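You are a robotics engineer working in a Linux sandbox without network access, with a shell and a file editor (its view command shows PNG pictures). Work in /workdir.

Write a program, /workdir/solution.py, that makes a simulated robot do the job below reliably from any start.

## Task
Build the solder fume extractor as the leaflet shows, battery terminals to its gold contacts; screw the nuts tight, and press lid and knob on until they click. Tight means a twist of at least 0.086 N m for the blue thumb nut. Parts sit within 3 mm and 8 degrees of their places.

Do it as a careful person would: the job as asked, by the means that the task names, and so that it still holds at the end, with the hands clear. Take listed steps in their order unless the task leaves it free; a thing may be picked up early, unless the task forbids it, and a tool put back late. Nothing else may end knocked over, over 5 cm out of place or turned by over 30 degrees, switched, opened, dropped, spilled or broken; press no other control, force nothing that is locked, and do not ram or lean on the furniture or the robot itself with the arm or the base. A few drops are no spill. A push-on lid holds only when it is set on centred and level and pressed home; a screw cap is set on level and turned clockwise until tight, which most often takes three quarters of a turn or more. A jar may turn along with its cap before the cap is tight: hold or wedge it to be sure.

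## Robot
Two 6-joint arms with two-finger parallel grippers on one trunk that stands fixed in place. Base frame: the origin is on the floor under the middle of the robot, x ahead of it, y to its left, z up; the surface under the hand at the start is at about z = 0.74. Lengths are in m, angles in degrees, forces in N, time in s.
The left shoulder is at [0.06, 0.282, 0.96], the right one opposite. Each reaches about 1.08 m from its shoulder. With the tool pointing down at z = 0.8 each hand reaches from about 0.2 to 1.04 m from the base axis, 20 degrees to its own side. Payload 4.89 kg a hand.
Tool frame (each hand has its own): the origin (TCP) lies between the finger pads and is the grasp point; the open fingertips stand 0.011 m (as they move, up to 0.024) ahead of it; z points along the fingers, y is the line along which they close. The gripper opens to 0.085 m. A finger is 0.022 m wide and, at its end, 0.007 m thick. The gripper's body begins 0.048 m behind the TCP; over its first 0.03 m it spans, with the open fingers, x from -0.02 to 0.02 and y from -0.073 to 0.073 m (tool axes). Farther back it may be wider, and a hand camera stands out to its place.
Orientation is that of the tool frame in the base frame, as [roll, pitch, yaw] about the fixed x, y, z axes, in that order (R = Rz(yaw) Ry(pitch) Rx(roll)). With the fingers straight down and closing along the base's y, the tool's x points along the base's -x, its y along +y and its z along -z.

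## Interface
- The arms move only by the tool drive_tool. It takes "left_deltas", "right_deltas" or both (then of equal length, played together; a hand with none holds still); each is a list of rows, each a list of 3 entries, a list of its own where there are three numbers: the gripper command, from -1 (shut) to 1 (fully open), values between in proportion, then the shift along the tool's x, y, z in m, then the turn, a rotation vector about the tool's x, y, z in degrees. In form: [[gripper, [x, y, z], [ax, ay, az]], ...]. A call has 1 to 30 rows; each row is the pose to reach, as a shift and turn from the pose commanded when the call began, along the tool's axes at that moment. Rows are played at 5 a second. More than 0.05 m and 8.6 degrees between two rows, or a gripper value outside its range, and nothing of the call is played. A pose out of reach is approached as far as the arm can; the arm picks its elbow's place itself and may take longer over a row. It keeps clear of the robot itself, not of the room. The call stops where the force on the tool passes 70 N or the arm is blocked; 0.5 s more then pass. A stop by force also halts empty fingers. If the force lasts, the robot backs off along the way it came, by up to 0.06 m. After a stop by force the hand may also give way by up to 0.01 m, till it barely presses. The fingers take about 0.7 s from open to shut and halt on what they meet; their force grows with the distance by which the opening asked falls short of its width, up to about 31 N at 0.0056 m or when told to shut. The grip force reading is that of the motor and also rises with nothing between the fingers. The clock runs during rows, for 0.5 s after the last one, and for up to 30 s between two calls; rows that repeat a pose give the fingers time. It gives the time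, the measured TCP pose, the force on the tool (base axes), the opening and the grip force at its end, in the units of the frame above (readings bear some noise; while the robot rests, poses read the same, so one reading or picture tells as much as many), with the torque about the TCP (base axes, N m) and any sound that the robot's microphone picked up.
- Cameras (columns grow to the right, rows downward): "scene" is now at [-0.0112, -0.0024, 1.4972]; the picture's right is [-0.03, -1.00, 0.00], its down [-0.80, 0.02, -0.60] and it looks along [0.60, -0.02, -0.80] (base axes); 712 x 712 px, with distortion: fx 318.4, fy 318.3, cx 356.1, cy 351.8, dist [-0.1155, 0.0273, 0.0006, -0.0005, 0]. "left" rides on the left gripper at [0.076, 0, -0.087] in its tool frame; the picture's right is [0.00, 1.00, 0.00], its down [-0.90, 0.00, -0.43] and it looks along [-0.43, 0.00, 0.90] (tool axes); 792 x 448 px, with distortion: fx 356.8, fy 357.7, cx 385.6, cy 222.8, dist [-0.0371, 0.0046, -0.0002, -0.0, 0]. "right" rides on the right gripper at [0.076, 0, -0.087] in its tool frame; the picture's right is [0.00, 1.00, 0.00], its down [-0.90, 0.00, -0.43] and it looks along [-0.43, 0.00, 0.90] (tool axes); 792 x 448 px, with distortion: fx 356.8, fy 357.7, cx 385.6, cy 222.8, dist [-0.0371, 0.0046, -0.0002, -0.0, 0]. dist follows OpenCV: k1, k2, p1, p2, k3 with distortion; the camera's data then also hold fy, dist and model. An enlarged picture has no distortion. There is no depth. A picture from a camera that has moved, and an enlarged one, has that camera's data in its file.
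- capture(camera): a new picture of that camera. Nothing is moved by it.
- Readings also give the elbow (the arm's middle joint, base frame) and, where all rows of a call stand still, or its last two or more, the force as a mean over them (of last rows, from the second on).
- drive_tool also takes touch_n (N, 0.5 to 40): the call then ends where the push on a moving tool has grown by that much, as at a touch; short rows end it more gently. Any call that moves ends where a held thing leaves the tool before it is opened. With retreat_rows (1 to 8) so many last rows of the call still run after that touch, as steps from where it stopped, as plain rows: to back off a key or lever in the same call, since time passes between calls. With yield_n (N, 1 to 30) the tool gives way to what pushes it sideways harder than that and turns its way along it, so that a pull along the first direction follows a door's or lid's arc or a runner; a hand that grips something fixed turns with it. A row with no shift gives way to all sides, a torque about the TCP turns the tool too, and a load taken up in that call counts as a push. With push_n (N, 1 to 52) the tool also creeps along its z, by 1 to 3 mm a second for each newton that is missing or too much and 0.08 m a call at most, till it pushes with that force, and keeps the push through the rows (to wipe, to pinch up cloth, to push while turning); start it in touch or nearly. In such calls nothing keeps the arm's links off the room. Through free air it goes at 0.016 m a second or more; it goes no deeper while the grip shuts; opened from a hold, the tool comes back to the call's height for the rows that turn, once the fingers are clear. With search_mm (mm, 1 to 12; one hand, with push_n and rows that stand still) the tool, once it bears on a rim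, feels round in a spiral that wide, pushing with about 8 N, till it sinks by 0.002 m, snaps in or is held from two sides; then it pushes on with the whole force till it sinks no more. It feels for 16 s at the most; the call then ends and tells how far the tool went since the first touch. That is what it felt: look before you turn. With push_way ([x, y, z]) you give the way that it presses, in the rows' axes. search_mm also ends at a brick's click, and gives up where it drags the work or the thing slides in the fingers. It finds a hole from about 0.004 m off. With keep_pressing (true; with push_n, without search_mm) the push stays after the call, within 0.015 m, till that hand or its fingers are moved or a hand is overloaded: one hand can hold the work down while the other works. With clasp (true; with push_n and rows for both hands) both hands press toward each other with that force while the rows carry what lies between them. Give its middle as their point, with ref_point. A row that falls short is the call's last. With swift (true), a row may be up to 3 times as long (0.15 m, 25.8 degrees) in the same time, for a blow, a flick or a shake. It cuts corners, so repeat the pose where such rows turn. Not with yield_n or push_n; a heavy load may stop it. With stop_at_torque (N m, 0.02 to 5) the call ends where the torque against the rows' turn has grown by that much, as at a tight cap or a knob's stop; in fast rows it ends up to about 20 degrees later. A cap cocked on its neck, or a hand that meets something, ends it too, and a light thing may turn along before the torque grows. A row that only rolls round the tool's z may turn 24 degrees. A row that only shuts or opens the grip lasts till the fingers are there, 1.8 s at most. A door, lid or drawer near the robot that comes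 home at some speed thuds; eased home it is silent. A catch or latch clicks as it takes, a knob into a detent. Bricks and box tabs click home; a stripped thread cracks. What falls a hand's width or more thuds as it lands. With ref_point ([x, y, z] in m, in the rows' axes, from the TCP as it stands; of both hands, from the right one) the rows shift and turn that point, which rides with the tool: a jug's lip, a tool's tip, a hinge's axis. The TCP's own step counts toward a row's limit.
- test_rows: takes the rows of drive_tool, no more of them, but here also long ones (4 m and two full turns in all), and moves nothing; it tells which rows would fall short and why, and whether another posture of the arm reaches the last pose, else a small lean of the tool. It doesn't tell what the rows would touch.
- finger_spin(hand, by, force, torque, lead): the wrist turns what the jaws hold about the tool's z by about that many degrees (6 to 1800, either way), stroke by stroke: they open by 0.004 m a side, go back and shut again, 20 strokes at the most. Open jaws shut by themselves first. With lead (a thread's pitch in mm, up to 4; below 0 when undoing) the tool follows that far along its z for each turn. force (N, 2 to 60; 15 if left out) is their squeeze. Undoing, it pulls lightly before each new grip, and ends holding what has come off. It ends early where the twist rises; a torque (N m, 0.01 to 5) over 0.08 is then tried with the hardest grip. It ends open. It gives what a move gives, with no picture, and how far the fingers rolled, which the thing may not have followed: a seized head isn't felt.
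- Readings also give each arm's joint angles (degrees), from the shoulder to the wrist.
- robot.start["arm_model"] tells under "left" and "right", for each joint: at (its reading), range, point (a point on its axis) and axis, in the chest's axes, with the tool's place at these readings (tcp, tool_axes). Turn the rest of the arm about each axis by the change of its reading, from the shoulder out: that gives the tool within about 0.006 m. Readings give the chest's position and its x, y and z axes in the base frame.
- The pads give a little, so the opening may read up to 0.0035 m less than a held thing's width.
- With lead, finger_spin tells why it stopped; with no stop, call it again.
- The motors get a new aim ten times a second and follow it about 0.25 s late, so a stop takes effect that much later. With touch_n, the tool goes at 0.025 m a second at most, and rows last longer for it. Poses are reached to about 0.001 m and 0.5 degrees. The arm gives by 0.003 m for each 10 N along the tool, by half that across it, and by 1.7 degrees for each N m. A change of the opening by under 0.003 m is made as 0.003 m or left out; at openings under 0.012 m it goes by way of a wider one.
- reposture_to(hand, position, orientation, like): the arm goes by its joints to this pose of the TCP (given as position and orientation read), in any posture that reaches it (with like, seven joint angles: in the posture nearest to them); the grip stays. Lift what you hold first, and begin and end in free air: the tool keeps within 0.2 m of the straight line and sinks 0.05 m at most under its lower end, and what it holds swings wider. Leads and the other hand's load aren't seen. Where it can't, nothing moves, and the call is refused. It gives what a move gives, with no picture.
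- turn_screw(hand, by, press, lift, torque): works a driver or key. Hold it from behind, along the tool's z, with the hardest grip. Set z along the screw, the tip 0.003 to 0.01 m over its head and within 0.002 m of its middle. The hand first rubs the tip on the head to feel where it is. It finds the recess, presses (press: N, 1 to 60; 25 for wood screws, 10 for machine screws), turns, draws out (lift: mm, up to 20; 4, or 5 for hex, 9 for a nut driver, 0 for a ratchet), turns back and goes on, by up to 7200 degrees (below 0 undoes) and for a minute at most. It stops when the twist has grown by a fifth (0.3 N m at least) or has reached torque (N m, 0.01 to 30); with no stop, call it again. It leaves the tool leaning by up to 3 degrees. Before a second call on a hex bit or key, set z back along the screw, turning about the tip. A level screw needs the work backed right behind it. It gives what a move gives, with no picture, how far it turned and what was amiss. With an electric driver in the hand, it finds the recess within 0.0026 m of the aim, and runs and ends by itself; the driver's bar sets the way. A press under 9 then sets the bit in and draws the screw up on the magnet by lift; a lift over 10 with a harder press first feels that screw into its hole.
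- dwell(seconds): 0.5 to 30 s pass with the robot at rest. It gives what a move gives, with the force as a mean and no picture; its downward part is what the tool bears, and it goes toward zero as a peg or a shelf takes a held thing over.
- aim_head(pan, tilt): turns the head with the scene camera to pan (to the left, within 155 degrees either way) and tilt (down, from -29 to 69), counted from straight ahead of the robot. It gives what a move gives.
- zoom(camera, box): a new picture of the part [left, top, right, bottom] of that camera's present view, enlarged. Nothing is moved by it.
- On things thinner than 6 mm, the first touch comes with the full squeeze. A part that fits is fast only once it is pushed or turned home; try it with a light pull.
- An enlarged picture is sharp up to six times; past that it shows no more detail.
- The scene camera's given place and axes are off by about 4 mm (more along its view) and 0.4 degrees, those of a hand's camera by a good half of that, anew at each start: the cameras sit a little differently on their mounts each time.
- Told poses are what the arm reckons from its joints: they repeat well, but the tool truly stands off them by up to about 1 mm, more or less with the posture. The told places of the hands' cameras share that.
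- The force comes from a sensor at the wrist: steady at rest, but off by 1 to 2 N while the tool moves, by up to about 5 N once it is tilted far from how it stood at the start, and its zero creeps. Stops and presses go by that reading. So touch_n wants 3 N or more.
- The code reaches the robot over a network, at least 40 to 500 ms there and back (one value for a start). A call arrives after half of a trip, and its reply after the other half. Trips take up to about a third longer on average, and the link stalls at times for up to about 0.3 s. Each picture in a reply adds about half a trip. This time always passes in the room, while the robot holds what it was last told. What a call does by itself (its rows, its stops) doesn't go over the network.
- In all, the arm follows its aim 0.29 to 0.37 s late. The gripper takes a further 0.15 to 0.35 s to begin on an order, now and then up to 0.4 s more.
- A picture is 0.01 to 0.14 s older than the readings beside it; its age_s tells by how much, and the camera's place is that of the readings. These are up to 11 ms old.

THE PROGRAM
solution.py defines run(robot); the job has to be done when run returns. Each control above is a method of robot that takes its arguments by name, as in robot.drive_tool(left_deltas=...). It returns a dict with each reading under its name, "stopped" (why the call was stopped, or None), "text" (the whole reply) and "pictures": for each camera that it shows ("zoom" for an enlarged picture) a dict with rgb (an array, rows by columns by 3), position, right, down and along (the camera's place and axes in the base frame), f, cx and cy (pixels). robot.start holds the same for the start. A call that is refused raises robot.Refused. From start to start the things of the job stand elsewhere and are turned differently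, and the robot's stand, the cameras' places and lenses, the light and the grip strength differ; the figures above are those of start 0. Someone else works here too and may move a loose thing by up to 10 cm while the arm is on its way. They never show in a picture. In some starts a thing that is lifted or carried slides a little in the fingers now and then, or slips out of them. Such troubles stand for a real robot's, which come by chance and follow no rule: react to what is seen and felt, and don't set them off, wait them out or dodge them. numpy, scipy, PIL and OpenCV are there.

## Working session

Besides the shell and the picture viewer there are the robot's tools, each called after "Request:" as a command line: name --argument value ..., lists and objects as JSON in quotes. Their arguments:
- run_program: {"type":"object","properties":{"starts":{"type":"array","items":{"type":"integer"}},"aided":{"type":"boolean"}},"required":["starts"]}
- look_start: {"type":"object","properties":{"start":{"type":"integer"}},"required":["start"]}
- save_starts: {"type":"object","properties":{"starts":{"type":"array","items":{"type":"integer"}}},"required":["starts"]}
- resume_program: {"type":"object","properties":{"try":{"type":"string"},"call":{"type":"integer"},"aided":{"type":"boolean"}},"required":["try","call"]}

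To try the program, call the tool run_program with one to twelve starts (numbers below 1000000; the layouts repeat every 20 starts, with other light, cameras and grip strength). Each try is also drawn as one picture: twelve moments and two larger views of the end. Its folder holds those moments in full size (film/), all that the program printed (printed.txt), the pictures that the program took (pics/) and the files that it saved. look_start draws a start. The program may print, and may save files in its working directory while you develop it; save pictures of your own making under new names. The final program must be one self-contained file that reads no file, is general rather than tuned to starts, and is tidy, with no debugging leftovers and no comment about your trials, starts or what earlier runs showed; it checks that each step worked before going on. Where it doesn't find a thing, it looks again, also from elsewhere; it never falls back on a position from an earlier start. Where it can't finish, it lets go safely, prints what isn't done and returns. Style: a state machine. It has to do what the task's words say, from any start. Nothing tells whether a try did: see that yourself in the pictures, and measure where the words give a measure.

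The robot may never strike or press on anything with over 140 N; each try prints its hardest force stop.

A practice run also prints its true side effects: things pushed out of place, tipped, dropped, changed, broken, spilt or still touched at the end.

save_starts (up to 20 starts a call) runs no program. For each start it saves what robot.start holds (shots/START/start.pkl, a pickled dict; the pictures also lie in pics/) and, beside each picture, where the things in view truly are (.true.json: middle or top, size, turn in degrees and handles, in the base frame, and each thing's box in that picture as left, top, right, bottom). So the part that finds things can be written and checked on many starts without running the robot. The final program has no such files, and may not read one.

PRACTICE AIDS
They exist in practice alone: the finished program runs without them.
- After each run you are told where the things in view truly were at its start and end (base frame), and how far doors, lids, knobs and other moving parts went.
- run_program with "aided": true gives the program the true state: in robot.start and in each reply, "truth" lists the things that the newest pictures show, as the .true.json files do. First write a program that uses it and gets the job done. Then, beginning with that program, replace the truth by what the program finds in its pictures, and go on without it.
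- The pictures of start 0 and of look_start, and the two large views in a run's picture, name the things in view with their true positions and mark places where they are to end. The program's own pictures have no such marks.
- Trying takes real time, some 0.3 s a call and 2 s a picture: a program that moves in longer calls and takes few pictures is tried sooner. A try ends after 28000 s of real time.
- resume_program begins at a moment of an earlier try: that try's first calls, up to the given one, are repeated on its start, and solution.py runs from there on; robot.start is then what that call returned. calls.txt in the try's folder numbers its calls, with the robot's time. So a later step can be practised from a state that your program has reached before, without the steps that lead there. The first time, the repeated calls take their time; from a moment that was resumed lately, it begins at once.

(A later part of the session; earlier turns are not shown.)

```bash
cd /workdir/dev; ls; wc -l src/*; cat build.py; cat src/a_geom.py
```

```text
b4.txt
build.py
env.py
g1.py
g2.py
g3.py
g4.py
g5.py
g6.py
lib0.py
m1.py
m2.py
measure.py
mont.py
mount0L.pkl
mount0left.pkl
mount0right.pkl
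src
src_v0
src_v1
sumlog.py
t_b1.py
t_b2.py
t_b3.py
t_b4.py
tri.py
v
  246 src/a_geom.py
  300 src/b_view.py
  139 src/c_parts.py
  178 src/d_hand.py
  517 src/e_job.py
  109 src/e_proto.py
   31 src/x_gather.py
   37 src/x_ins.py
   98 src/z_spy.py
 1655 total
import sys,pickle
src=''.join(open(f'/workdir/dev/src/{f}.py').read() for f in ('a_geom','b_view','c_parts','d_hand','e_job'))
if 'final' not in sys.argv:
    spy=open('/workdir/dev/src/z_spy.py').read()
    if len(sys.argv)>2:
        S=pickle.load(open(f'/workdir/runs/{sys.argv[1]}/snaps.pkl','rb'))
        spy=spy.replace('RESUME=None','RESUME=%r'%S[int(sys.argv[2])])
    src+=spy
    for extra in sys.argv[3:]: src+=open(extra).read()
open('/workdir/solution.py','w').write(src)
compile(src,'s','exec')
"""Builds the solder fume extractor, step by step as its leaflet shows.

Every part is known by a small model of its edges. The head camera finds the
parts, the hand cameras measure them before each grasp and again in the
fingers, and the wrist's force sensor tells when they are seated.
"""
from collections import Counter
from dataclasses import dataclass
from itertools import product

import cv2
import numpy as np
from scipy.ndimage import map_coordinates
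from scipy.optimize import least_squares
from scipy.spatial.transform import Rotation
from scipy.stats import siegelslopes

MM = 0.001
TABLE = 0.74
UP = np.array([0.0, 0.0, 1.0])


# ------------------------------------------------------------------ poses

def pose(position=(0, 0, 0), axes=None):
    out = np.eye(4)
    out[:3, 3] = position
    if axes is not None:
        out[:3, :3] = axes
    return out


def turn(vector):
    """The axes after a turn by a rotation vector in degrees."""
    return Rotation.from_rotvec(vector, degrees=True).as_matrix()


def turn_of(axes):
    return Rotation.from_matrix(axes).as_rotvec(degrees=True)


def level(position, yaw=0.0):
    return pose(position, turn([0, 0, yaw]))


def downward(position, yaw):
    """The tool pointing down; at yaw 0 its camera is on the robot's side."""
    return pose(position, turn([0, 0, yaw]) @ np.diag([-1.0, 1.0, -1.0]))


def shifted(frame, by):
    return pose(frame[:3, 3] + by, frame[:3, :3])


def apply(frame, points):
    return np.asarray(points, float) @ frame[:3, :3].T + frame[:3, 3]


def inverse(frame):
    return pose(-frame[:3, :3].T @ frame[:3, 3], frame[:3, :3].T)


def yaw_of(frame):
    """The heading of a level part or of a tool that points down."""
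    return np.degrees(np.arctan2(-frame[0, 1], frame[1, 1]))


def tilt_of(frame):
    return np.degrees(np.arccos(min(1.0, abs(frame[2, 2]))))


def wrap(angle, period=360.0):
    return (angle + period / 2) % period - period / 2


def gap(a, b):
    """The level distance between two poses."""
    return float(np.linalg.norm(a[:2, 3] - b[:2, 3]))


def unit(vectors):
    return vectors / (np.linalg.norm(vectors, axis=-1, keepdims=True) + 1e-12)


def around(place, half_x, half_y, low, high):
    """The corners of a box, given in mm in a thing's frame."""
    corners = [[x, y, z] for x in (-half_x, half_x) for y in (-half_y, half_y) for z in (low, high)]
    return apply(place, MM * np.array(corners))


# ----------------------------------------------------------------- shapes

def outline(half_x, half_y, radius, spacing):
    """Points round a rectangle with rounded corners, and their outward normals."""
    def shares(count):
        return (np.arange(count) + 0.5) / max(count, 1)

    points, normals = [], []
    for quarter in range(4):
        a, b = (half_x, half_y) if quarter % 2 == 0 else (half_y, half_x)
        side = a + 1j * (b - radius) * (2 * shares(int(2 * (b - radius) / spacing + 0.73)) - 1)
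        bends = max(2, int(1.57 * radius / spacing + 0.73)) if radius > 0.7 else 0
        bend = np.exp(0.5j * np.pi * shares(bends))
        points += [1j ** quarter * side, 1j ** quarter * (a - radius + 1j * (b - radius) + radius * bend)]
        normals += [1j ** quarter * np.ones(len(side)), 1j ** quarter * bend]
    return [np.column_stack([z.real, z.imag]) for z in map(np.concatenate, (points, normals))]


class Shape:
    """A thing's edges and solid cores. Sizes are given in mm and kept in m."""

    def __init__(self, spacing=2.0):
        self.spacing = spacing
        self.rims = np.zeros((0, 14))
        self.posts = []
        self.cores = []
        self.patches = []

    def body(self, half_x, half_y, radius, profile, at=(0, 0), foot=True, bevels=False):
        """A profile of (inset, height) pairs, from the foot up, swept round an outline."""
        steps = unit(np.diff(np.array(profile, float), axis=0))
        faces = np.vstack([[-1, 0], steps, [1, 0]])
        for k, (inset, height) in enumerate(profile):
            if k == 0 and not foot:
                continue
            before, after = faces[k], faces[k + 1]
            hollow = before[0] * after[1] - before[1] * after[0] > 0.01
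            crease = bevels or before @ after < 0.5
            self._rim(half_x - inset, half_y - inset, max(radius - inset, 0), height, at,
                      before, after, crease, hollow)
        for (inset, low), (next_inset, high) in zip(profile, profile[1:]):
            if inset == next_inset and high - low > 2.5:
                self.posts.append(MM * np.array(
                    [*at, half_x - inset, half_y - inset, max(radius - inset, 0), low, high]))
        return self

    def round(self, radius, profile, **options):
        return self.body(radius, radius, radius, profile, **options)

    def mark(self, half_x, half_y, radius, height, at=(0, 0)):
        """The border of a hole or label in a level face."""
        self._rim(half_x, half_y, radius, height, at, [1, 0], [1, 0], True, False)
        return self

    def disc(self, radius, height, at=(0, 0)):
        return self.mark(radius, radius, radius, height, at)

    def line(self, start, end, height):
        """A straight border in a level face."""
        start, end = np.array(start, float), np.array(end, float)
        count = int(np.linalg.norm(end - start) / self.spacing + 0.73)
        rest = [height * MM, *unit(end - start), 0, *UP, *UP, True, False]
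        rim = [[*(start + (end - start) * (k + 0.5) / count) * MM, *rest] for k in range(count)]
        self.rims = np.vstack([self.rims, rim])
        return self

    def core(self, half_x, half_y, radius, low, high, at=(0, 0)):
        """A solid that hides what lies behind it."""
        self.cores.append(MM * np.array([*at, half_x, half_y, radius, low, high]))
        return self

    def patch(self, colour, half_x, half_y, height, at=(0, 0)):
        """A level area with a colour of its own."""
        spots = [[at[0] + i * half_x, at[1] + j * half_y, height + 0.1] for i in (-1, 0, 1) for j in (-1, 0, 1)]
        self.patches.append((colour, MM * np.array(spots)))
        return self

    def cover(self, other, at, with_edges):
        """Takes in a thing that sits on this one."""
        x, y, z = np.multiply(at, MM)
        self.cores += [core + [x, y, 0, 0, 0, z, z] for core in other.cores]
        if with_edges:
            self.posts += [post + [x, y, 0, 0, 0, z, z] for post in other.posts]
            self.rims = np.vstack([self.rims, other.rims + [x, y, z, *[0] * 11]])

    def extent(self):
        """How far it reaches out from its own upright axis."""
        return np.linalg.norm(self.rims[:, :2], axis=1).max()

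    def skin(self):
        """Points all over the first core."""
        x, y, half_x, half_y, radius, low, high = self.cores[0] / MM
        spacing = (half_x + half_y) / 5
        rings = [(outline(half_x, half_y, radius, spacing)[0], low + share * (high - low))
                 for share in (0.25, 0.75)]
        rings += [(share * outline(half_x, half_y, radius, spacing / share)[0], height)
                  for share in (0.45, 0.85) for height in (low, high)]
        return MM * np.vstack([np.column_stack([ring + (x, y), np.full(len(ring), z)]) for ring, z in rings])

    def distance(self, points):
        """How far each point, in the shape's frame, lies outside the cores."""
        distances = []
        for x, y, half_x, half_y, radius, low, high in self.cores:
            over = np.abs(points[:, :2] - [x, y]) - [half_x - radius, half_y - radius]
            aside = np.linalg.norm(np.maximum(over, 0), axis=1) + np.minimum(over.max(1), 0) - radius
            distances.append(np.maximum(aside, np.maximum(low - points[:, 2], points[:, 2] - high)))
        return np.min(distances, axis=0)

    def _rim(self, half_x, half_y, radius, height, at, before, after, crease, hollow):
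        points, normals = outline(half_x, half_y, radius, self.spacing)
        ones = np.ones((len(points), 1))
        rim = [(points + at) * MM, height * MM * ones, normals[:, ::-1] * [-1, 1], 0 * ones,
               normals * before[1], before[0] * ones, normals * after[1], after[0] * ones,
               crease * ones, hollow * ones]
        self.rims = np.vstack([self.rims, np.hstack(rim)])

    def edges(self, eye):
        """Points and tangents of the edges that face an eye, all in the shape's frame."""
        sight = unit(eye - self.rims[:, :3])
        first = (self.rims[:, 6:9] * sight).sum(1) > 0.02
        second = (self.rims[:, 9:12] * sight).sum(1) > 0.02
        crease, hollow = self.rims[:, 12] > 0, self.rims[:, 13] > 0
        shown = (first & second & crease) | ((first != second) & ~hollow)
        points, tangents = [self.rims[shown, :3]], [self.rims[shown, 3:6]]
        for x, y, half_x, half_y, radius, low, high in self.posts:
            count = int((high - low) / (self.spacing * MM) + 0.73)
            heights = low + (high - low) * (np.arange(count) + 0.5) / count
            corners = np.array([[x + i * (half_x - radius), y + j * (half_y - radius)]
                                for i in (-1, 1) for j in (-1, 1)])
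            away = corners - eye[:2]
            distance = np.linalg.norm(away, axis=1)
            if distance.min() < radius + MM:
                continue
            ahead = np.arctan2(y - eye[1], x - eye[0])
            for side in (-1, 1):
                bearing = np.arctan2(away[:, 1], away[:, 0]) + side * np.arcsin(radius / distance)
                k = np.argmax(side * wrap(bearing - ahead, 2 * np.pi))
                spot = corners[k] + side * radius * np.array([-np.sin(bearing[k]), np.cos(bearing[k])])
                points.append(np.column_stack([np.tile(spot, (count, 1)), heights]))
                tangents.append(np.tile(UP, (count, 1)))
        return np.vstack(points), np.vstack(tangents)

    def hides(self, points, eye, margin):
        """Which of the points lie behind a core, grown by the margin, as seen from the eye."""
        hidden = np.zeros(len(points), bool)
        starts, rays = points.T, (eye - points).T + 1e-9
        for x, y, half_x, half_y, radius, low, high in self.cores:
            near = (np.array([[x - half_x], [y - half_y], [low]]) - margin - starts) / rays
            far = (np.array([[x + half_x], [y + half_y], [high]]) + margin - starts) / rays
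            enter, leave = np.minimum(near, far).max(0).clip(0, 1), np.maximum(near, far).min(0).clip(0, 1)
            met = np.flatnonzero(leave > enter)
            share = enter[met] + (leave - enter)[met] * np.linspace(0, 1, 9)[:, None]
            over_x = np.abs(starts[0, met] + share * rays[0, met] - x) - half_x + radius
            over_y = np.abs(starts[1, met] + share * rays[1, met] - y) - half_y + radius
            hidden[met] |= np.hypot(over_x.clip(0), over_y.clip(0)).min(0) <= max(radius + margin, 0)
        return hidden
```

```bash
cd /workdir/dev; cat src/b_view.py
```

```text
# ----------------------------------------------------------------- vision

# Ranges of hue (degrees), saturation, and brightness relative to the picture's median.
COLOURS = {
    "black": ((0, 360), (0, 0.5), (0, 0.66)),
    "grey": ((0, 360), (0, 0.33), (0.55, 1.7)),
    "white": ((0, 360), (0, 0.28), (1.22, 99)),
    "orange": ((12, 38), (0.5, 1), (0, 99)),
    "yellow": ((36, 70), (0.3, 1), (0.9, 99)),
    "green": ((110, 170), (0.22, 1), (0, 99)),
    "blue": ((205, 232), (0.52, 1), (0, 99)),
}


class View:
    """An enlarged picture, the camera's pose, and the things that may be in the way."""

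    def __init__(self, picture, mount_error=None, blockers=()):
        axes = np.column_stack([picture["right"], picture["down"], picture["along"]])
        self.told = pose(picture["position"], Rotation.from_matrix(axes).as_matrix())
        self.camera = self.told if mount_error is None else self.told @ mount_error
        self.focal = float(picture["f"])
        self.centre = np.array([picture["cx"], picture["cy"]], float)
        self.rgb = np.asarray(picture["rgb"])[..., :3]
        self.size = np.array(self.rgb.shape[1::-1])
        self.tones = cv2.GaussianBlur(self.rgb.astype(np.float32), (0, 0), 1.0) + 25
        self.blockers = list(blockers)
        self._fields, self._paints = {}, {}

    def project(self, points):
        local = apply(inverse(self.camera), points)
        return self.focal * local[..., :2] / np.maximum(local[..., 2:], 0.01) + self.centre

    def scale(self, point):
        """Pixels per metre at a point."""
        return self.focal / max(apply(inverse(self.camera), point)[2], 0.01)

    def deeper(self, place, rise):
        """A pose moved along the line of sight till it is so many mm higher."""
        sight = place[:3, 3] - self.camera[:3, 3]
        return shifted(place, sight / sight[2] * rise * MM)

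    def inside(self, pixels, border=0):
        return ((pixels >= border) & (pixels <= self.size - 1 - border)).all(-1)

    def pick(self, image, pixels):
        spot = np.clip(np.rint(pixels), 0, self.size - 1).astype(np.int32)
        return image[spot[..., 1], spot[..., 0]]

    def blocked(self, points):
        hidden = np.zeros(len(points), bool)
        for shape, place in self.blockers:
            back = inverse(place)
            hidden |= shape.hides(apply(back, points), apply(back, self.camera[:3, 3]), 0.8 * MM)
        return hidden

    def edges(self, shape, place):
        """The points of a shape's edges that show here, and their tangents."""
        eye = apply(inverse(place), self.camera[:3, 3])
        local, tangents = shape.edges(eye)
        points = apply(place, local)
        shown = self.inside(self.project(points), 3) & ~shape.hides(local, eye, -0.4 * MM)
        shown &= ~self.blocked(points)
        return points[shown], tangents[shown] @ place[:3, :3].T

    def normals(self, points, tangents):
        along = unit(self.project(points + MM * tangents) - self.project(points))
        return along[..., ::-1] * [-1, 1]

    def field(self, blur):
        """Edge strength and direction (as a doubled angle), spread over so many pixels."""
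        blur = round(max(blur, 0.5) * 2) / 2
        if blur not in self._fields:
            across = cv2.Sobel(np.log(self.tones), cv2.CV_32F, 1, 0) / 8
            down = cv2.Sobel(np.log(self.tones), cv2.CV_32F, 0, 1) / 8
            power = (across ** 2 + down ** 2).sum(2) + 0.03 ** 2
            doubled = np.dstack([(across ** 2 - down ** 2).sum(2), 2 * (across * down).sum(2)])
            spread = cv2.GaussianBlur(doubled / power[..., None], (0, 0), blur)
            self._fields[blur] = spread * np.hypot(1.0, blur / 1.8)
        return self._fields[blur]

    def paint(self, colour):
        """Where the picture has this colour, as ones among zeros."""
        if colour not in self._paints:
            hue, saturation, value = cv2.split(cv2.cvtColor((self.tones - 25) / 255, cv2.COLOR_RGB2HSV))
            mask = np.ones(hue.shape, np.float32)
            for channel, (low, high) in zip((hue, saturation, value / np.median(value)), COLOURS[colour]):
                mask *= (channel >= low) & (channel <= high)
            self._paints[colour] = mask
        return self._paints[colour]

    def offsets(self, pixels, normals, reach):
        """How far along each normal the best edge lies, in pixels, and how strong it is."""
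        steps = np.arange(-np.ceil(reach) - 2, np.ceil(reach) + 2.1, 0.5)
        beside = normals[:, ::-1] * [-1, 1]
        spots = (pixels[:, None, None] + steps[:, None, None] * normals[:, None, None]
                 + np.array([-2.0, 0.0, 2.0])[:, None] * beside[:, None, None])
        profile = np.stack([map_coordinates(self.tones[..., c], [spots[..., 1], spots[..., 0]],
                                            order=1, mode="nearest").mean(2) for c in range(3)], -1)
        profile /= profile.mean(1, keepdims=True)
        slope = np.linalg.norm(profile[:, 3:] - profile[:, :-3], axis=2) / 1.5
        places = (steps[3:] + steps[:-3]) / 2
        peak = (slope[:, 1:-1] >= slope[:, :-2]) & (slope[:, 1:-1] >= slope[:, 2:])
        merit = peak * np.sqrt(slope[:, 1:-1]) * np.exp(-(places[1:-1] / reach) ** 2)
        rows, best = np.arange(len(pixels)), merit.argmax(1) + 1
        left, top, right = slope[rows, best - 1], slope[rows, best], slope[rows, best + 1]
        fine = np.clip(0.5 * (left - right) / np.minimum(left - 2 * top + right, -1e-9), -1, 1)
        return places[best] + 0.5 * fine, top * (merit.max(1) > 0)


def edge_equations(view, shape, place, reach):
    """Linear equations that draw a shape's edges on to those of a picture.

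    Gives the derivatives by the shape's pose, the misses in metres, their
    weights, and the share of the edges that already fit.
    """
    points, tangents = view.edges(shape, place)
    if len(points) < 8:
        return np.zeros((0, 6)), np.zeros(0), np.zeros(0), 0.0
    normals = view.normals(points, tangents)
    scale = view.scale(points.mean(0))
    reach = max(reach * scale, 2.0)
    misses, strength = view.offsets(view.project(points), normals, reach)
    local = apply(inverse(view.camera), points)
    slope = np.column_stack([normals, -(normals * local[:, :2]).sum(1) / local[:, 2]])
    slope = (slope * view.focal / local[:, 2:] / scale) @ view.camera[:3, :3].T
    rows = np.hstack([slope, np.cross(points - place[:3, 3], slope)])
    weights = strength ** 2 / (strength ** 2 + 0.03 ** 2) / (1 + (misses / (0.4 * reach)) ** 2) ** 2
    fitting = (strength > 0.012) & (np.abs(misses) < max(0.35 * MM * scale, 1.2))
    return rows, misses / scale, weights, float(fitting.mean())


def nudged(frame, step):
    """A pose after a small shift and turn (radians) in base axes."""
    return pose(frame[:3, 3] + step[:3], turn(np.degrees(step[3:])) @ frame[:3, :3])


def refine(views, shape, place, freedom, reach=1.5 * MM):
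    """Fits a pose to the edges in the views; gives it and the share of edges that fit.

    freedom holds how far the pose may well be off: x, y, z in mm and turns in degrees.
    """
    spread = np.array([*np.multiply(freedom[:3], MM), *np.radians(freedom[3:])]) + 1e-9
    moved, share = np.zeros(6), 0.0
    for fraction in (1, 1, 0.7, 0.5, 0.35, 0.35, 0.3):
        normal, target, shares = np.diag(spread ** -2.0), -moved / spread ** 2, []
        for view in views:
            rows, misses, weights, fitting = edge_equations(
                view, shape, place, max(reach * fraction, 0.45 * MM))
            weights = weights * 60 / max(len(weights), 60) / (0.15 * MM) ** 2
            normal += rows.T @ (rows * weights[:, None])
            target += rows.T @ (misses * weights)
            shares.append(fitting)
        step = np.linalg.solve(normal, target)
        place, moved, share = nudged(place, step), moved + step, float(np.mean(shares))
    return place, share


def edge_scores(view, points, tangents, shifts, tolerance):
    """How well the edge points lie on edges of the picture after each of the shifts."""
    field = view.field(tolerance * view.scale(points.mean(0) + shifts.mean(0)))
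    normals = view.normals(points + shifts.mean(0), tangents)
    doubled = np.column_stack([normals[:, 0] ** 2 - normals[:, 1] ** 2, 2 * normals.prod(1)])
    scores = []
    for block in np.array_split(shifts, len(shifts) // 2000 + 1):
        pixels = view.project(block[:, None] + points)
        scores.append(((view.pick(field, pixels) * doubled).sum(2) * view.inside(pixels)).mean(1))
    return np.concatenate(scores)


def grid(step, *reaches):
    """Shifts along x, y and z, a step apart, out to the reaches."""
    axes = [np.arange(-int(r / step), int(r / step) + 1) * step for r in reaches]
    return np.stack(np.meshgrid(*axes, indexing="ij"), -1).reshape(-1, 3)


def ranked(view, shape, place, shifts, turns, tolerance, count, apart):
    """The few best of a pose's shifted and turned copies, as (score, pose).

    Turns are rotation vectors. Copies that look less than `apart` (m) from a better one are left out.
    """
    scores = np.full((len(turns), len(shifts)), -1.0)
    for k, vector in enumerate(turns):
        points, tangents = view.edges(shape, pose(place[:3, 3], turn(vector) @ place[:3, :3]))
        if len(points) >= 8:
            few = slice(None, None, len(points) // 150 + 1)
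            scores[k] = edge_scores(view, points[few], tangents[few], shifts, tolerance)
    spots = view.project(place[:3, 3] + shifts) / view.scale(place[:3, 3])
    best = []
    while not best or (len(best) < count and scores.max() > 0):
        k, j = np.unravel_index(scores.argmax(), scores.shape)
        best.append((scores[k, j], pose(place[:3, 3] + shifts[j], turn(turns[k]) @ place[:3, :3])))
        alike = np.abs(wrap(np.linalg.norm(turns - turns[k], axis=1))) < 25
        scores[np.ix_(alike, np.linalg.norm(spots - spots[j], axis=1) < apart)] = -1.0
    return best


def best_of(fits):
    return max(fits, key=lambda fit: fit[1])


def locate(view, shape, guess, reach, swing, freedom):
    """Finds a thing within a reach (m) and a swing (degrees) of a guess; gives pose and fit."""
    step = max(reach / 14, 0.5 * MM, 0.8 / view.scale(guess[:3, 3]))
    turns = grid(np.degrees(1.5 * step / shape.extent()), 0, 0, swing)
    starts = ranked(view, shape, guess, grid(step, reach, reach, 0), turns, step, 3, 1.6 * step)
    return best_of(refine([view], shape, start, freedom, max(1.5 * step, 1.2 * MM)) for _, start in starts)


def likeness(view, shape, colour, place):
    """From 0 to 1: how far a thing at this pose is in sight, has its colours, and ends there."""
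    eye = apply(inverse(place), view.camera[:3, 3])

    def in_sight(local):
        points = apply(place, local[~shape.hides(local, eye, -0.4 * MM)])
        return points, view.inside(view.project(points)) & ~view.blocked(points)

    def painted(local, paint):
        points, seen = in_sight(local)
        return view.pick(view.paint(paint), view.project(points[seen])).mean() if seen.any() else None

    points, seen = in_sight(shape.edges(eye)[0])
    fill = painted(shape.skin(), colour)
    if fill is None or seen.sum() < 8:
        return 0.0
    hull = cv2.convexHull(view.project(points[seen]).astype(np.float32))[:, 0]
    halo = np.linspace(hull, np.roll(hull, 1, axis=0), 5, endpoint=False).reshape(-1, 2)
    halo += unit(halo - hull.mean(0)) * 4 * MM * view.scale(place[:3, 3])
    spill = view.pick(view.paint(colour), halo).mean() - {"grey": 1.0, "black": 0.6}.get(colour, 0.05)
    patches = [painted(local, paint) for paint, local in shape.patches]
    return float(min(1, seen.mean() / 0.8) * min(1, fill / 0.42) * np.clip(1 - 1.5 * spill, 0, 1)
                 * min([1.0] + [0.4 + share for share in patches if share is not None]))


def search(view, part, centres, cell, count):
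    """The likeliest poses of a part in square cells of the table, as (merit, pose), best first."""
    shape, hits = part.shape, []
    step = max(2.2 * MM, shape.extent() / 18)
    turns = grid(np.degrees(2 * step / shape.extent()), 0, 0, part.symmetry / 2)
    radius, height = 0.9 * shape.cores[0][2:4].min(), 0.8 * shape.cores[0][6]
    ring = np.array([[radius * np.cos(a), radius * np.sin(a), height] for a in np.arange(12) * np.pi / 6])
    for centre in centres:
        spots = centre + grid(step, cell / 2, cell / 2, 0)
        spots = spots[view.inside(view.project(spots), 10) & ~view.blocked(spots + UP * height)]
        spots = spots[view.pick(view.paint(part.colour), view.project(spots[:, None] + ring)).mean(1) > 0.4]
        if len(spots):
            middle = spots.mean(0)
            for score, place in ranked(view, shape, pose(middle), spots - middle, turns, step, 5, 14 * MM):
                hits.append((score * likeness(view, shape, part.colour, place), place))
    finds = []
    swing = 4 if part.symmetry else 0
    for _, start in sorted(hits, key=lambda hit: -hit[0])[:count + 4]:
        place, share = locate(view, shape, start, 1.2 * step, swing, (3, 3, 1, 0, 0, swing))
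        finds.append((share * likeness(view, shape, part.colour, place), place))
    return sorted(finds, key=lambda find: -find[0])


def find_leaflet(views):
    """The pose of the standing leaflet's front foot, from its broad white margins; or None."""
    spots = grid(2.5 * MM, 0.2, 0.6, 0) + [0.82, -0.05, TABLE]
    white = np.zeros(len(spots), bool)
    for view in views:
        pixels = view.project(spots)
        white |= view.inside(pixels) & (view.pick(view.paint("white"), pixels) > 0)
    spots = spots.reshape(len(np.unique(spots[:, 0])), -1, 3)
    paper = cv2.morphologyEx(white.reshape(spots.shape[:2]).astype(np.uint8), cv2.MORPH_OPEN, np.ones((1, 25)))
    foot = np.array([spots[column.argmax(), k] for k, column in enumerate(paper.T) if column.any()])
    if len(foot) < 60:
        return None
    foot = foot[np.abs(foot[:, 0] - np.median(foot[:, 0])) < 0.03]
    slope, offset = siegelslopes(foot[:, 0], foot[:, 1])
    middle = (foot[:, 1].min() + foot[:, 1].max()) / 2
    return level([offset + slope * middle, middle, TABLE], -np.degrees(np.arctan(slope)))


def calibrate(sightings):
    """How a camera sits on its mount, from where it saw one resting thing from several sides.

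    A sighting is a view and the thing's pose as fitted freely in that view alone.
    Gives the camera's pose relative to the told one, and the largest miss left, in m.
    """
    marks = MM * np.array([[x, y, z] for x in (-70, -15, 70) for y in (-35, 35) for z in (22, 60)])
    pixels = [view.project(apply(place, marks)) for view, place in sightings]
    first = sightings[0][1]

    def mount(guess):
        return pose(guess[:3] * MM, turn(guess[3:6]))

    def misses(guess):
        place = level([*(first[:2, 3] + guess[6:8] * MM), TABLE], yaw_of(first) + guess[8])
        out = []
        for (view, _), seen in zip(sightings, pixels):
            local = apply(inverse(view.told @ mount(guess)) @ place, marks)
            out.append((local[:, :2] - (seen - view.centre) / view.focal * local[:, 2:]).ravel() / MM)
        return np.concatenate(out + [0.2 * guess[:6] / [3, 3, 3, 0.3, 0.3, 0.3]])

    best = least_squares(misses, np.zeros(9), loss="soft_l1", f_scale=0.2)
    return mount(best.x), float(np.abs(best.fun[:-6]).max()) * MM
```

```bash
cd /workdir/dev; cat src/c_parts.py src/d_hand.py
```

```text
# ---------------------------------------------------------------- the kit

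# The base's frame lies on the table under its middle, with x toward the knob
# and y toward the gold contacts. A part's frame lies under its middle. All in mm.
DECK, STUD_TOP = 22.0, 94.0
STACK_X, BAY_X, SHAFT_X = -42.0, 30.0, 70.0
CORNERS = [(-25, -25), (25, 25), (-25, 25), (25, -25)]


def base_shape():
    shape = Shape(2.0)
    shape.body(87.85, 45.8, 9.75, [(0, 0), (0, 20.4), (0.2, 21.2), (0.8, 21.8), (1.6, DECK)], foot=False)
    shape.posts.clear()
    shape.core(87.85, 45.8, 9.75, 0, 20.4)
    for k, half in enumerate((9, 15.5, 18, 19, 18, 15.5, 9)):
        for y in (6 * k - 19.24, 6 * k - 16.76):
            shape.line((STACK_X - half, y), (STACK_X + half, y), DECK)
    shape.body(15.75, 26.85, 0, [(0, DECK), (0, 29.8)], at=(BAY_X, 0), foot=False)
    shape.spacing = 0.8
    for x, y in CORNERS:
        at = (STACK_X + x, y)
        shape.round(2.05, [(0, 85), (0, 92.7), (1.09, STUD_TOP)], at=at, foot=False)
        shape.disc(0.96, STUD_TOP, at).core(2.05, 2.05, 2.05, DECK, 92.7, at)
    at = (SHAFT_X, 0)
    shape.round(2.88, [(0, 28), (0, 34.8), (0.88, 35.8)], at=at, foot=False)
    shape.disc(2.0, 35.8, at).core(2.88, 2.88, 2.88, DECK, 34.8, at)
    hexagon = [(SHAFT_X + 6.05 * np.sin(a), 6.05 * np.cos(a)) for a in np.arange(7) * np.pi / 3]
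    for start, end in zip(hexagon, hexagon[1:]):
        shape.line(start, end, 24.05)
    return shape


def frame_shape(height):
    """The square frame with four holes that duct, fan and guard share."""
    shape = Shape(0.8)
    for at in CORNERS:
        shape.disc(2.57, height, at)
    shape.spacing = 1.5
    shape.body(29.87, 29.87, 5.2, [(0, 0.2), (0, height - 0.25), (0.25, height)])
    return shape.core(29.87, 29.87, 5.2, 0, height - 0.25)


def fan_shape():
    shape = frame_shape(25).disc(28.23, 25).disc(10.47, 24.4).patch("yellow", 5, 5, 25)
    for side in (-1.38, 1.38):
        for a, b in ((13, 25), (-25, -13)):
            shape.line((a, side), (b, side), 25).line((side, a), (side, b), 25)
    return shape


def guard_shape():
    shape = frame_shape(2.9).round(21.97, [(0, 2.9), (0, 13)], foot=False).core(22, 22, 22, 2.9, 13)
    for radius in (19.87, 16.03, 14.07, 10.45, 8.49):
        shape.disc(radius, 13)
    return shape


def drum_shape(radius, profile, spacing, **options):
    shape = Shape(spacing).round(radius, profile, **options)
    return shape.core(radius, radius, radius, profile[0][1], profile[1][1])


def box_shape(half_x, half_y, radius, height, bevel, at=(0, 0)):
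    shape = Shape(1.3).body(half_x, half_y, radius, [(0, 0), (0, height - bevel), (bevel, height)], at=at)
    return shape.core(half_x, half_y, radius, 0, height - bevel, at)


def battery_shape():
    shape = box_shape(12.92, 22.53, 1, 17.3, 1.0, (0, -1.5))
    return shape.mark(11.05, 4.82, 0, 17.3, (0, 12.75)).patch("white", 7, 2, 17.3, (0, 12.75))


def leaflet_shape():
    """The room that the leaflet takes up behind its front foot, in steps."""
    shape = Shape()
    for k in range(6):
        shape.core(96 - 16 * k, 210, 0, 44 * k, 44 * k + 44, (96, 0))
    return shape


@dataclass(eq=False)
class Part:
    name: str
    shape: Shape
    colour: str
    height: float       # mm
    width: float        # mm between the fingers, along the part's y
    symmetry: float     # degrees after which it looks the same; 0 if it is round
    tips: float = 0     # mm from its underside up to the fingertips that hold it
    entry: float = 0    # mm: the height at which it meets its guide on the base
    lanes: float = 90   # degrees between the hand's headings that fit on the base

    def corners(self, place, margin):
        """The corners of a box round it, with a margin in mm."""
        half = self.shape.cores[0][2:4] / MM + margin
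        return around(place, *half, -margin / 2, self.height + margin / 2)


@dataclass(eq=False)
class Step:
    part: Part
    seat: tuple         # mm, in the base's frame
    fixing: str = "lay"
    proud: float = 0    # mm by which it rests above its seat until it is screwed or pressed home

    def seat_on(self, base):
        return base @ pose(np.multiply(self.seat, MM))


CARBON = Part("carbon filter", drum_shape(23, [(0, 0), (0, 16)], 1.5).disc(21.55, 16).disc(20.3, 13.9),
              "black", 16, 46, 0, tips=6, entry=26)
DUST = Part("dust filter", drum_shape(23.05, [(0, 2.9), (0, 14.1), (0.9, 15)], 1.5),
            "white", 15, 46, 0, tips=5, entry=38)
DUCT = Part("fan duct", frame_shape(32).disc(25.57, 32), "orange", 32, 60, 90, tips=14, entry=STUD_TOP)
FAN = Part("fan", fan_shape(), "black", 25, 60, 90, tips=9, entry=STUD_TOP)
GUARD = Part("finger guard", guard_shape(), "orange", 13, 44, 90, tips=4.5, entry=STUD_TOP)
NUT = Part("thumb nut", drum_shape(8.85, [(0, 8.3), (0, 19.2), (1.0, 20.4)], 0.8, bevels=True).disc(2.31, 20.4),
           "blue", 20.4, 17.7, 0, tips=12, entry=STUD_TOP)
BATTERY = Part("battery", battery_shape(), "green", 17.3, 48, 360, tips=9.5, entry=30, lanes=360)
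LID = Part("battery lid", box_shape(18.19, 29.36, 0, 21, 0.25), "orange", 21, 58.6, 180,
           tips=9.5, entry=30, lanes=180)
KNOB = Part("speed knob", drum_shape(9.48, [(0, -0.4), (0, 15.4), (1.05, 17.3)], 0.8).disc(8.43, 17.3),
            "grey", 17.3, 19.2, 0, tips=6, entry=35.8, lanes=180)
STEPS = [
    Step(CARBON, (STACK_X, 0, DECK)),
    Step(DUST, (STACK_X, 0, 35)),
    Step(DUCT, (STACK_X, 0, DECK)),
    Step(FAN, (STACK_X, 0, 54)),
    Step(GUARD, (STACK_X, 0, 79.3)),
    *[Step(NUT, (STACK_X + x, y, 82.2), "screw", proud=3.6) for x, y in CORNERS],
    Step(BATTERY, (BAY_X, 0, DECK)),
    Step(LID, (BAY_X, 0, DECK), "press", proud=2),
    Step(KNOB, (SHAFT_X, 0, 26), "press", proud=9),
]
PRESS = (27, 38)        # N: the pushes that are tried for a click
PITCH = 0.7             # mm
NUT_TORQUE = 0.13       # N m: safely above the 0.086 that counts as tight


# -------------------------------------------------------------- the hands

FULL_OPENING = 0.0852
TRAVEL_HEIGHT = 0.91
WRIST_RANGE = 170       # degrees to either side of the arm's plane


class Trouble(Exception):
    """A step didn't work out as planned."""


def finger_reach(opening):
    """How far the fingertips stand ahead of the TCP; they swing forward as they close."""
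    return 0.0572 * np.sqrt(1 - (opening / 0.1143 - 0.103) ** 2) - 0.0328


def finger_shape(opening):
    """The two fingers with their links, in the tool's frame."""
    inner, tip = opening / 2 / MM, finger_reach(opening) / MM
    shape = Shape()
    for side in (-1, 1):
        shape.core(11, 4.5, 0, tip - 38, tip, (0, side * (inner + 4)))
        shape.core(14, 12, 0, tip - 45, tip - 18, (0, side * (inner + 15)))
        shape.core(20, 23, 0, -70, tip - 37, (0, side * (inner + 23)))
    return shape


def hand_points(opening):
    """Points round the fingers, the gripper's body and the camera, in the tool's frame."""
    shape = finger_shape(opening).core(45, 45, 40, -200, -78).core(22, 25, 0, -120, -68, (76, 0))
    rings = [(outline(half_x, half_y, radius, 6)[0] + (x, y), z)
             for x, y, half_x, half_y, radius, *heights in np.array(shape.cores) / MM for z in heights]
    return MM * np.vstack([np.column_stack([ring, np.full(len(ring), z)]) for ring, z in rings])


def zoom(robot, camera, pixels, lens):
    """Enlarges the smallest part of a camera's view that holds these pixels."""
    size = np.array(lens["rgb"].shape[1::-1])
    low, high = np.clip(pixels.min(0), 0, size), np.clip(pixels.max(0), 0, size)
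    half = size * np.clip(((high - low) / size).max(), 1 / 6, 1) / 2
    middle = np.clip((low + high) / 2, half, size - half)
    box = [int(round(v)) for v in (*(middle - half), *(middle + half))]
    return robot.zoom(camera=camera, box=box)["pictures"]["zoom"]


class Hand:
    """One arm with its gripper and camera, driven by poses in the base frame."""

    def __init__(self, robot, side):
        self.robot, self.side = robot, side
        self.sign = 1 if side == "left" else -1
        self.grip = 1.0
        self.mount_error = None
        self.sounds = []
        self.read(robot.dwell(seconds=0.5))
        self.lens = robot.capture(camera=side)["pictures"][side]
        self.mount = inverse(self.pose) @ View(self.lens).told

    def read(self, reply):
        """Takes in a reply's readings. Gives why the call was stopped, or None."""
        axes = Rotation.from_euler("xyz", reply[f"{self.side}_orientation"], degrees=True)
        self.pose = pose(reply[f"{self.side}_position"], axes.as_matrix())
        self.opening = reply[f"{self.side}_opening"]
        self.sounds += [line for line in reply["text"].splitlines() if line.startswith("heard")]
        return reply["stopped"]

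    def heard(self, *words):
        return any(word in sound for sound in self.sounds for word in words)

    def heading(self, position):
        """Which way the arm's plane points when the tool hangs at this position."""
        ahead, aside = position[0] - 0.06, position[1] - self.sign * 0.42
        return np.degrees(np.arctan2(aside, ahead) + self.sign * np.arcsin(0.1335 / np.hypot(ahead, aside)))

    def wrist_angle(self, tool):
        return wrap(yaw_of(tool) - self.heading(tool[:3, 3]))

    def play(self, path, **options):
        """Drives through a list of poses. Gives why it was stopped, or None."""
        for first in range(0, len(path), 30):
            steps = [inverse(self.pose) @ goal for goal in path[first:first + 30]]
            rows = [[self.grip, step[:3, 3].tolist(), turn_of(step[:3, :3]).tolist()] for step in steps]
            stopped = self.read(self.robot.drive_tool(**{f"{self.side}_deltas": rows}, **options))
            if stopped:
                return stopped
        return None

    def line(self, start, goal, stride):
        """Poses along a straight line; the wrist turns the way that its joint allows."""
        yaws = [self.heading(p[:3, 3]) + self.wrist_angle(p) for p in (start, goal)]
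        leans = [turn_of(downward(0, yaw)[:3, :3].T @ p[:3, :3]) for yaw, p in zip(yaws, (start, goal))]
        swing = abs(yaws[1] - yaws[0]) + np.linalg.norm(leans[1] - leans[0])
        count = int(max(np.linalg.norm(goal[:3, 3] - start[:3, 3]) / stride, swing / 8.0)) + 1
        path = []
        for share in np.arange(1, count + 1) / count:
            step = downward(start[:3, 3] + share * (goal[:3, 3] - start[:3, 3]),
                            yaws[0] + share * (yaws[1] - yaws[0]))
            path.append(step @ pose(axes=turn(leans[0] + share * (leans[1] - leans[0]))))
        return path

    def move(self, *goals, stride=0.03):
        """Goes through free air from goal to goal."""
        for route in (goals, goals[-1:]):
            path, start = [], self.pose
            for goal in route:
                path += self.line(start, goal, stride)
                start = goal
            stopped = self.play(path + path[-1:])
            if stopped:
                raise Trouble(f"the {self.side} hand was stopped: {stopped}")
            if np.linalg.norm(self.pose[:3, 3] - start[:3, 3]) < 3 * MM:
                return
        raise Trouble(f"the {self.side} hand doesn't get there")

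    def above(self, tool, height=TRAVEL_HEIGHT):
        return shifted(tool, UP * max(height - tool[2, 3], 0))

    def travel(self, goal):
        """Goes up, across above everything on the table, and down to the goal."""
        corners = [self.above(p) for p in (self.pose, goal) if p[2, 3] < TRAVEL_HEIGHT - MM]
        self.move(*corners, goal)

    def settle(self, goal, tolerance):
        """Corrects the last fractions of a millimetre, which the joints' friction leaves."""
        for _ in range(5):
            shift = goal[:3, 3] - self.pose[:3, 3]
            swing = turn_of(goal[:3, :3] @ self.pose[:3, :3].T)
            if np.linalg.norm(shift[:2]) < tolerance and abs(swing[2]) < 0.4:
                return
            self.play([nudged(self.pose, 0.65 * np.array([*shift, *np.radians(swing)]))])

    def feel(self, goal, stride):
        """Goes toward a pose till it touches something. Gives whether it did."""
        return self.play(self.line(self.pose, goal, stride), touch_n=4) is not None

    def push(self, force, rows, **options):
        """Presses along the tool for so many rows; the push lasts after the call."""
        self.play([self.pose] * rows, push_n=force, **options)

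    def relax(self):
        self.push(2, 8)

    def set_opening(self, opening):
        """Sets what the fingers are told from the next move on."""
        self.grip = float(np.clip(2 * opening / FULL_OPENING - 1, -1, 1))

    def work_fingers(self, opening):
        self.set_opening(opening)
        self.play([self.pose] * 3)

    def holds(self, width):
        """Whether the fingers, told to shut further, are halted at about this width."""
        told = (self.grip + 1) / 2 * FULL_OPENING
        return abs(self.opening - width) < 4 * MM and self.opening > told + 4 * MM

    def look(self, points, blockers=()):
        """An enlarged picture that takes in these points."""
        local = apply(inverse(self.pose @ self.mount), points)
        pixels = self.lens["f"] * local[:, :2] / np.maximum(local[:, 2:], 0.02)
        picture = zoom(self.robot, self.side, pixels + [self.lens["cx"], self.lens["cy"]], self.lens)
        view = View(picture, self.mount_error, blockers)
        self.pose = view.told @ inverse(self.mount)
        view.blockers.append((finger_shape(self.opening), self.pose))
        return view

    def viewpoint(self, target, yaw, distance, angle=25):
        """The pose from which the camera sees a target at this distance and angle off the vertical."""
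        axes = downward(0, yaw)[:3, :3]
        ray = np.array([-np.sin(np.radians(angle)), 0, np.cos(np.radians(angle))])
        return pose(target - axes @ (self.mount[:3, 3] + distance * ray), axes)

    def park(self):
        """Gets out of the way of the other hand and of the head camera."""
        goal = downward([0.48, self.sign * 0.46, 1.02], 0)
        if gap(self.pose, goal) > 0.01:
            self.travel(goal)
```

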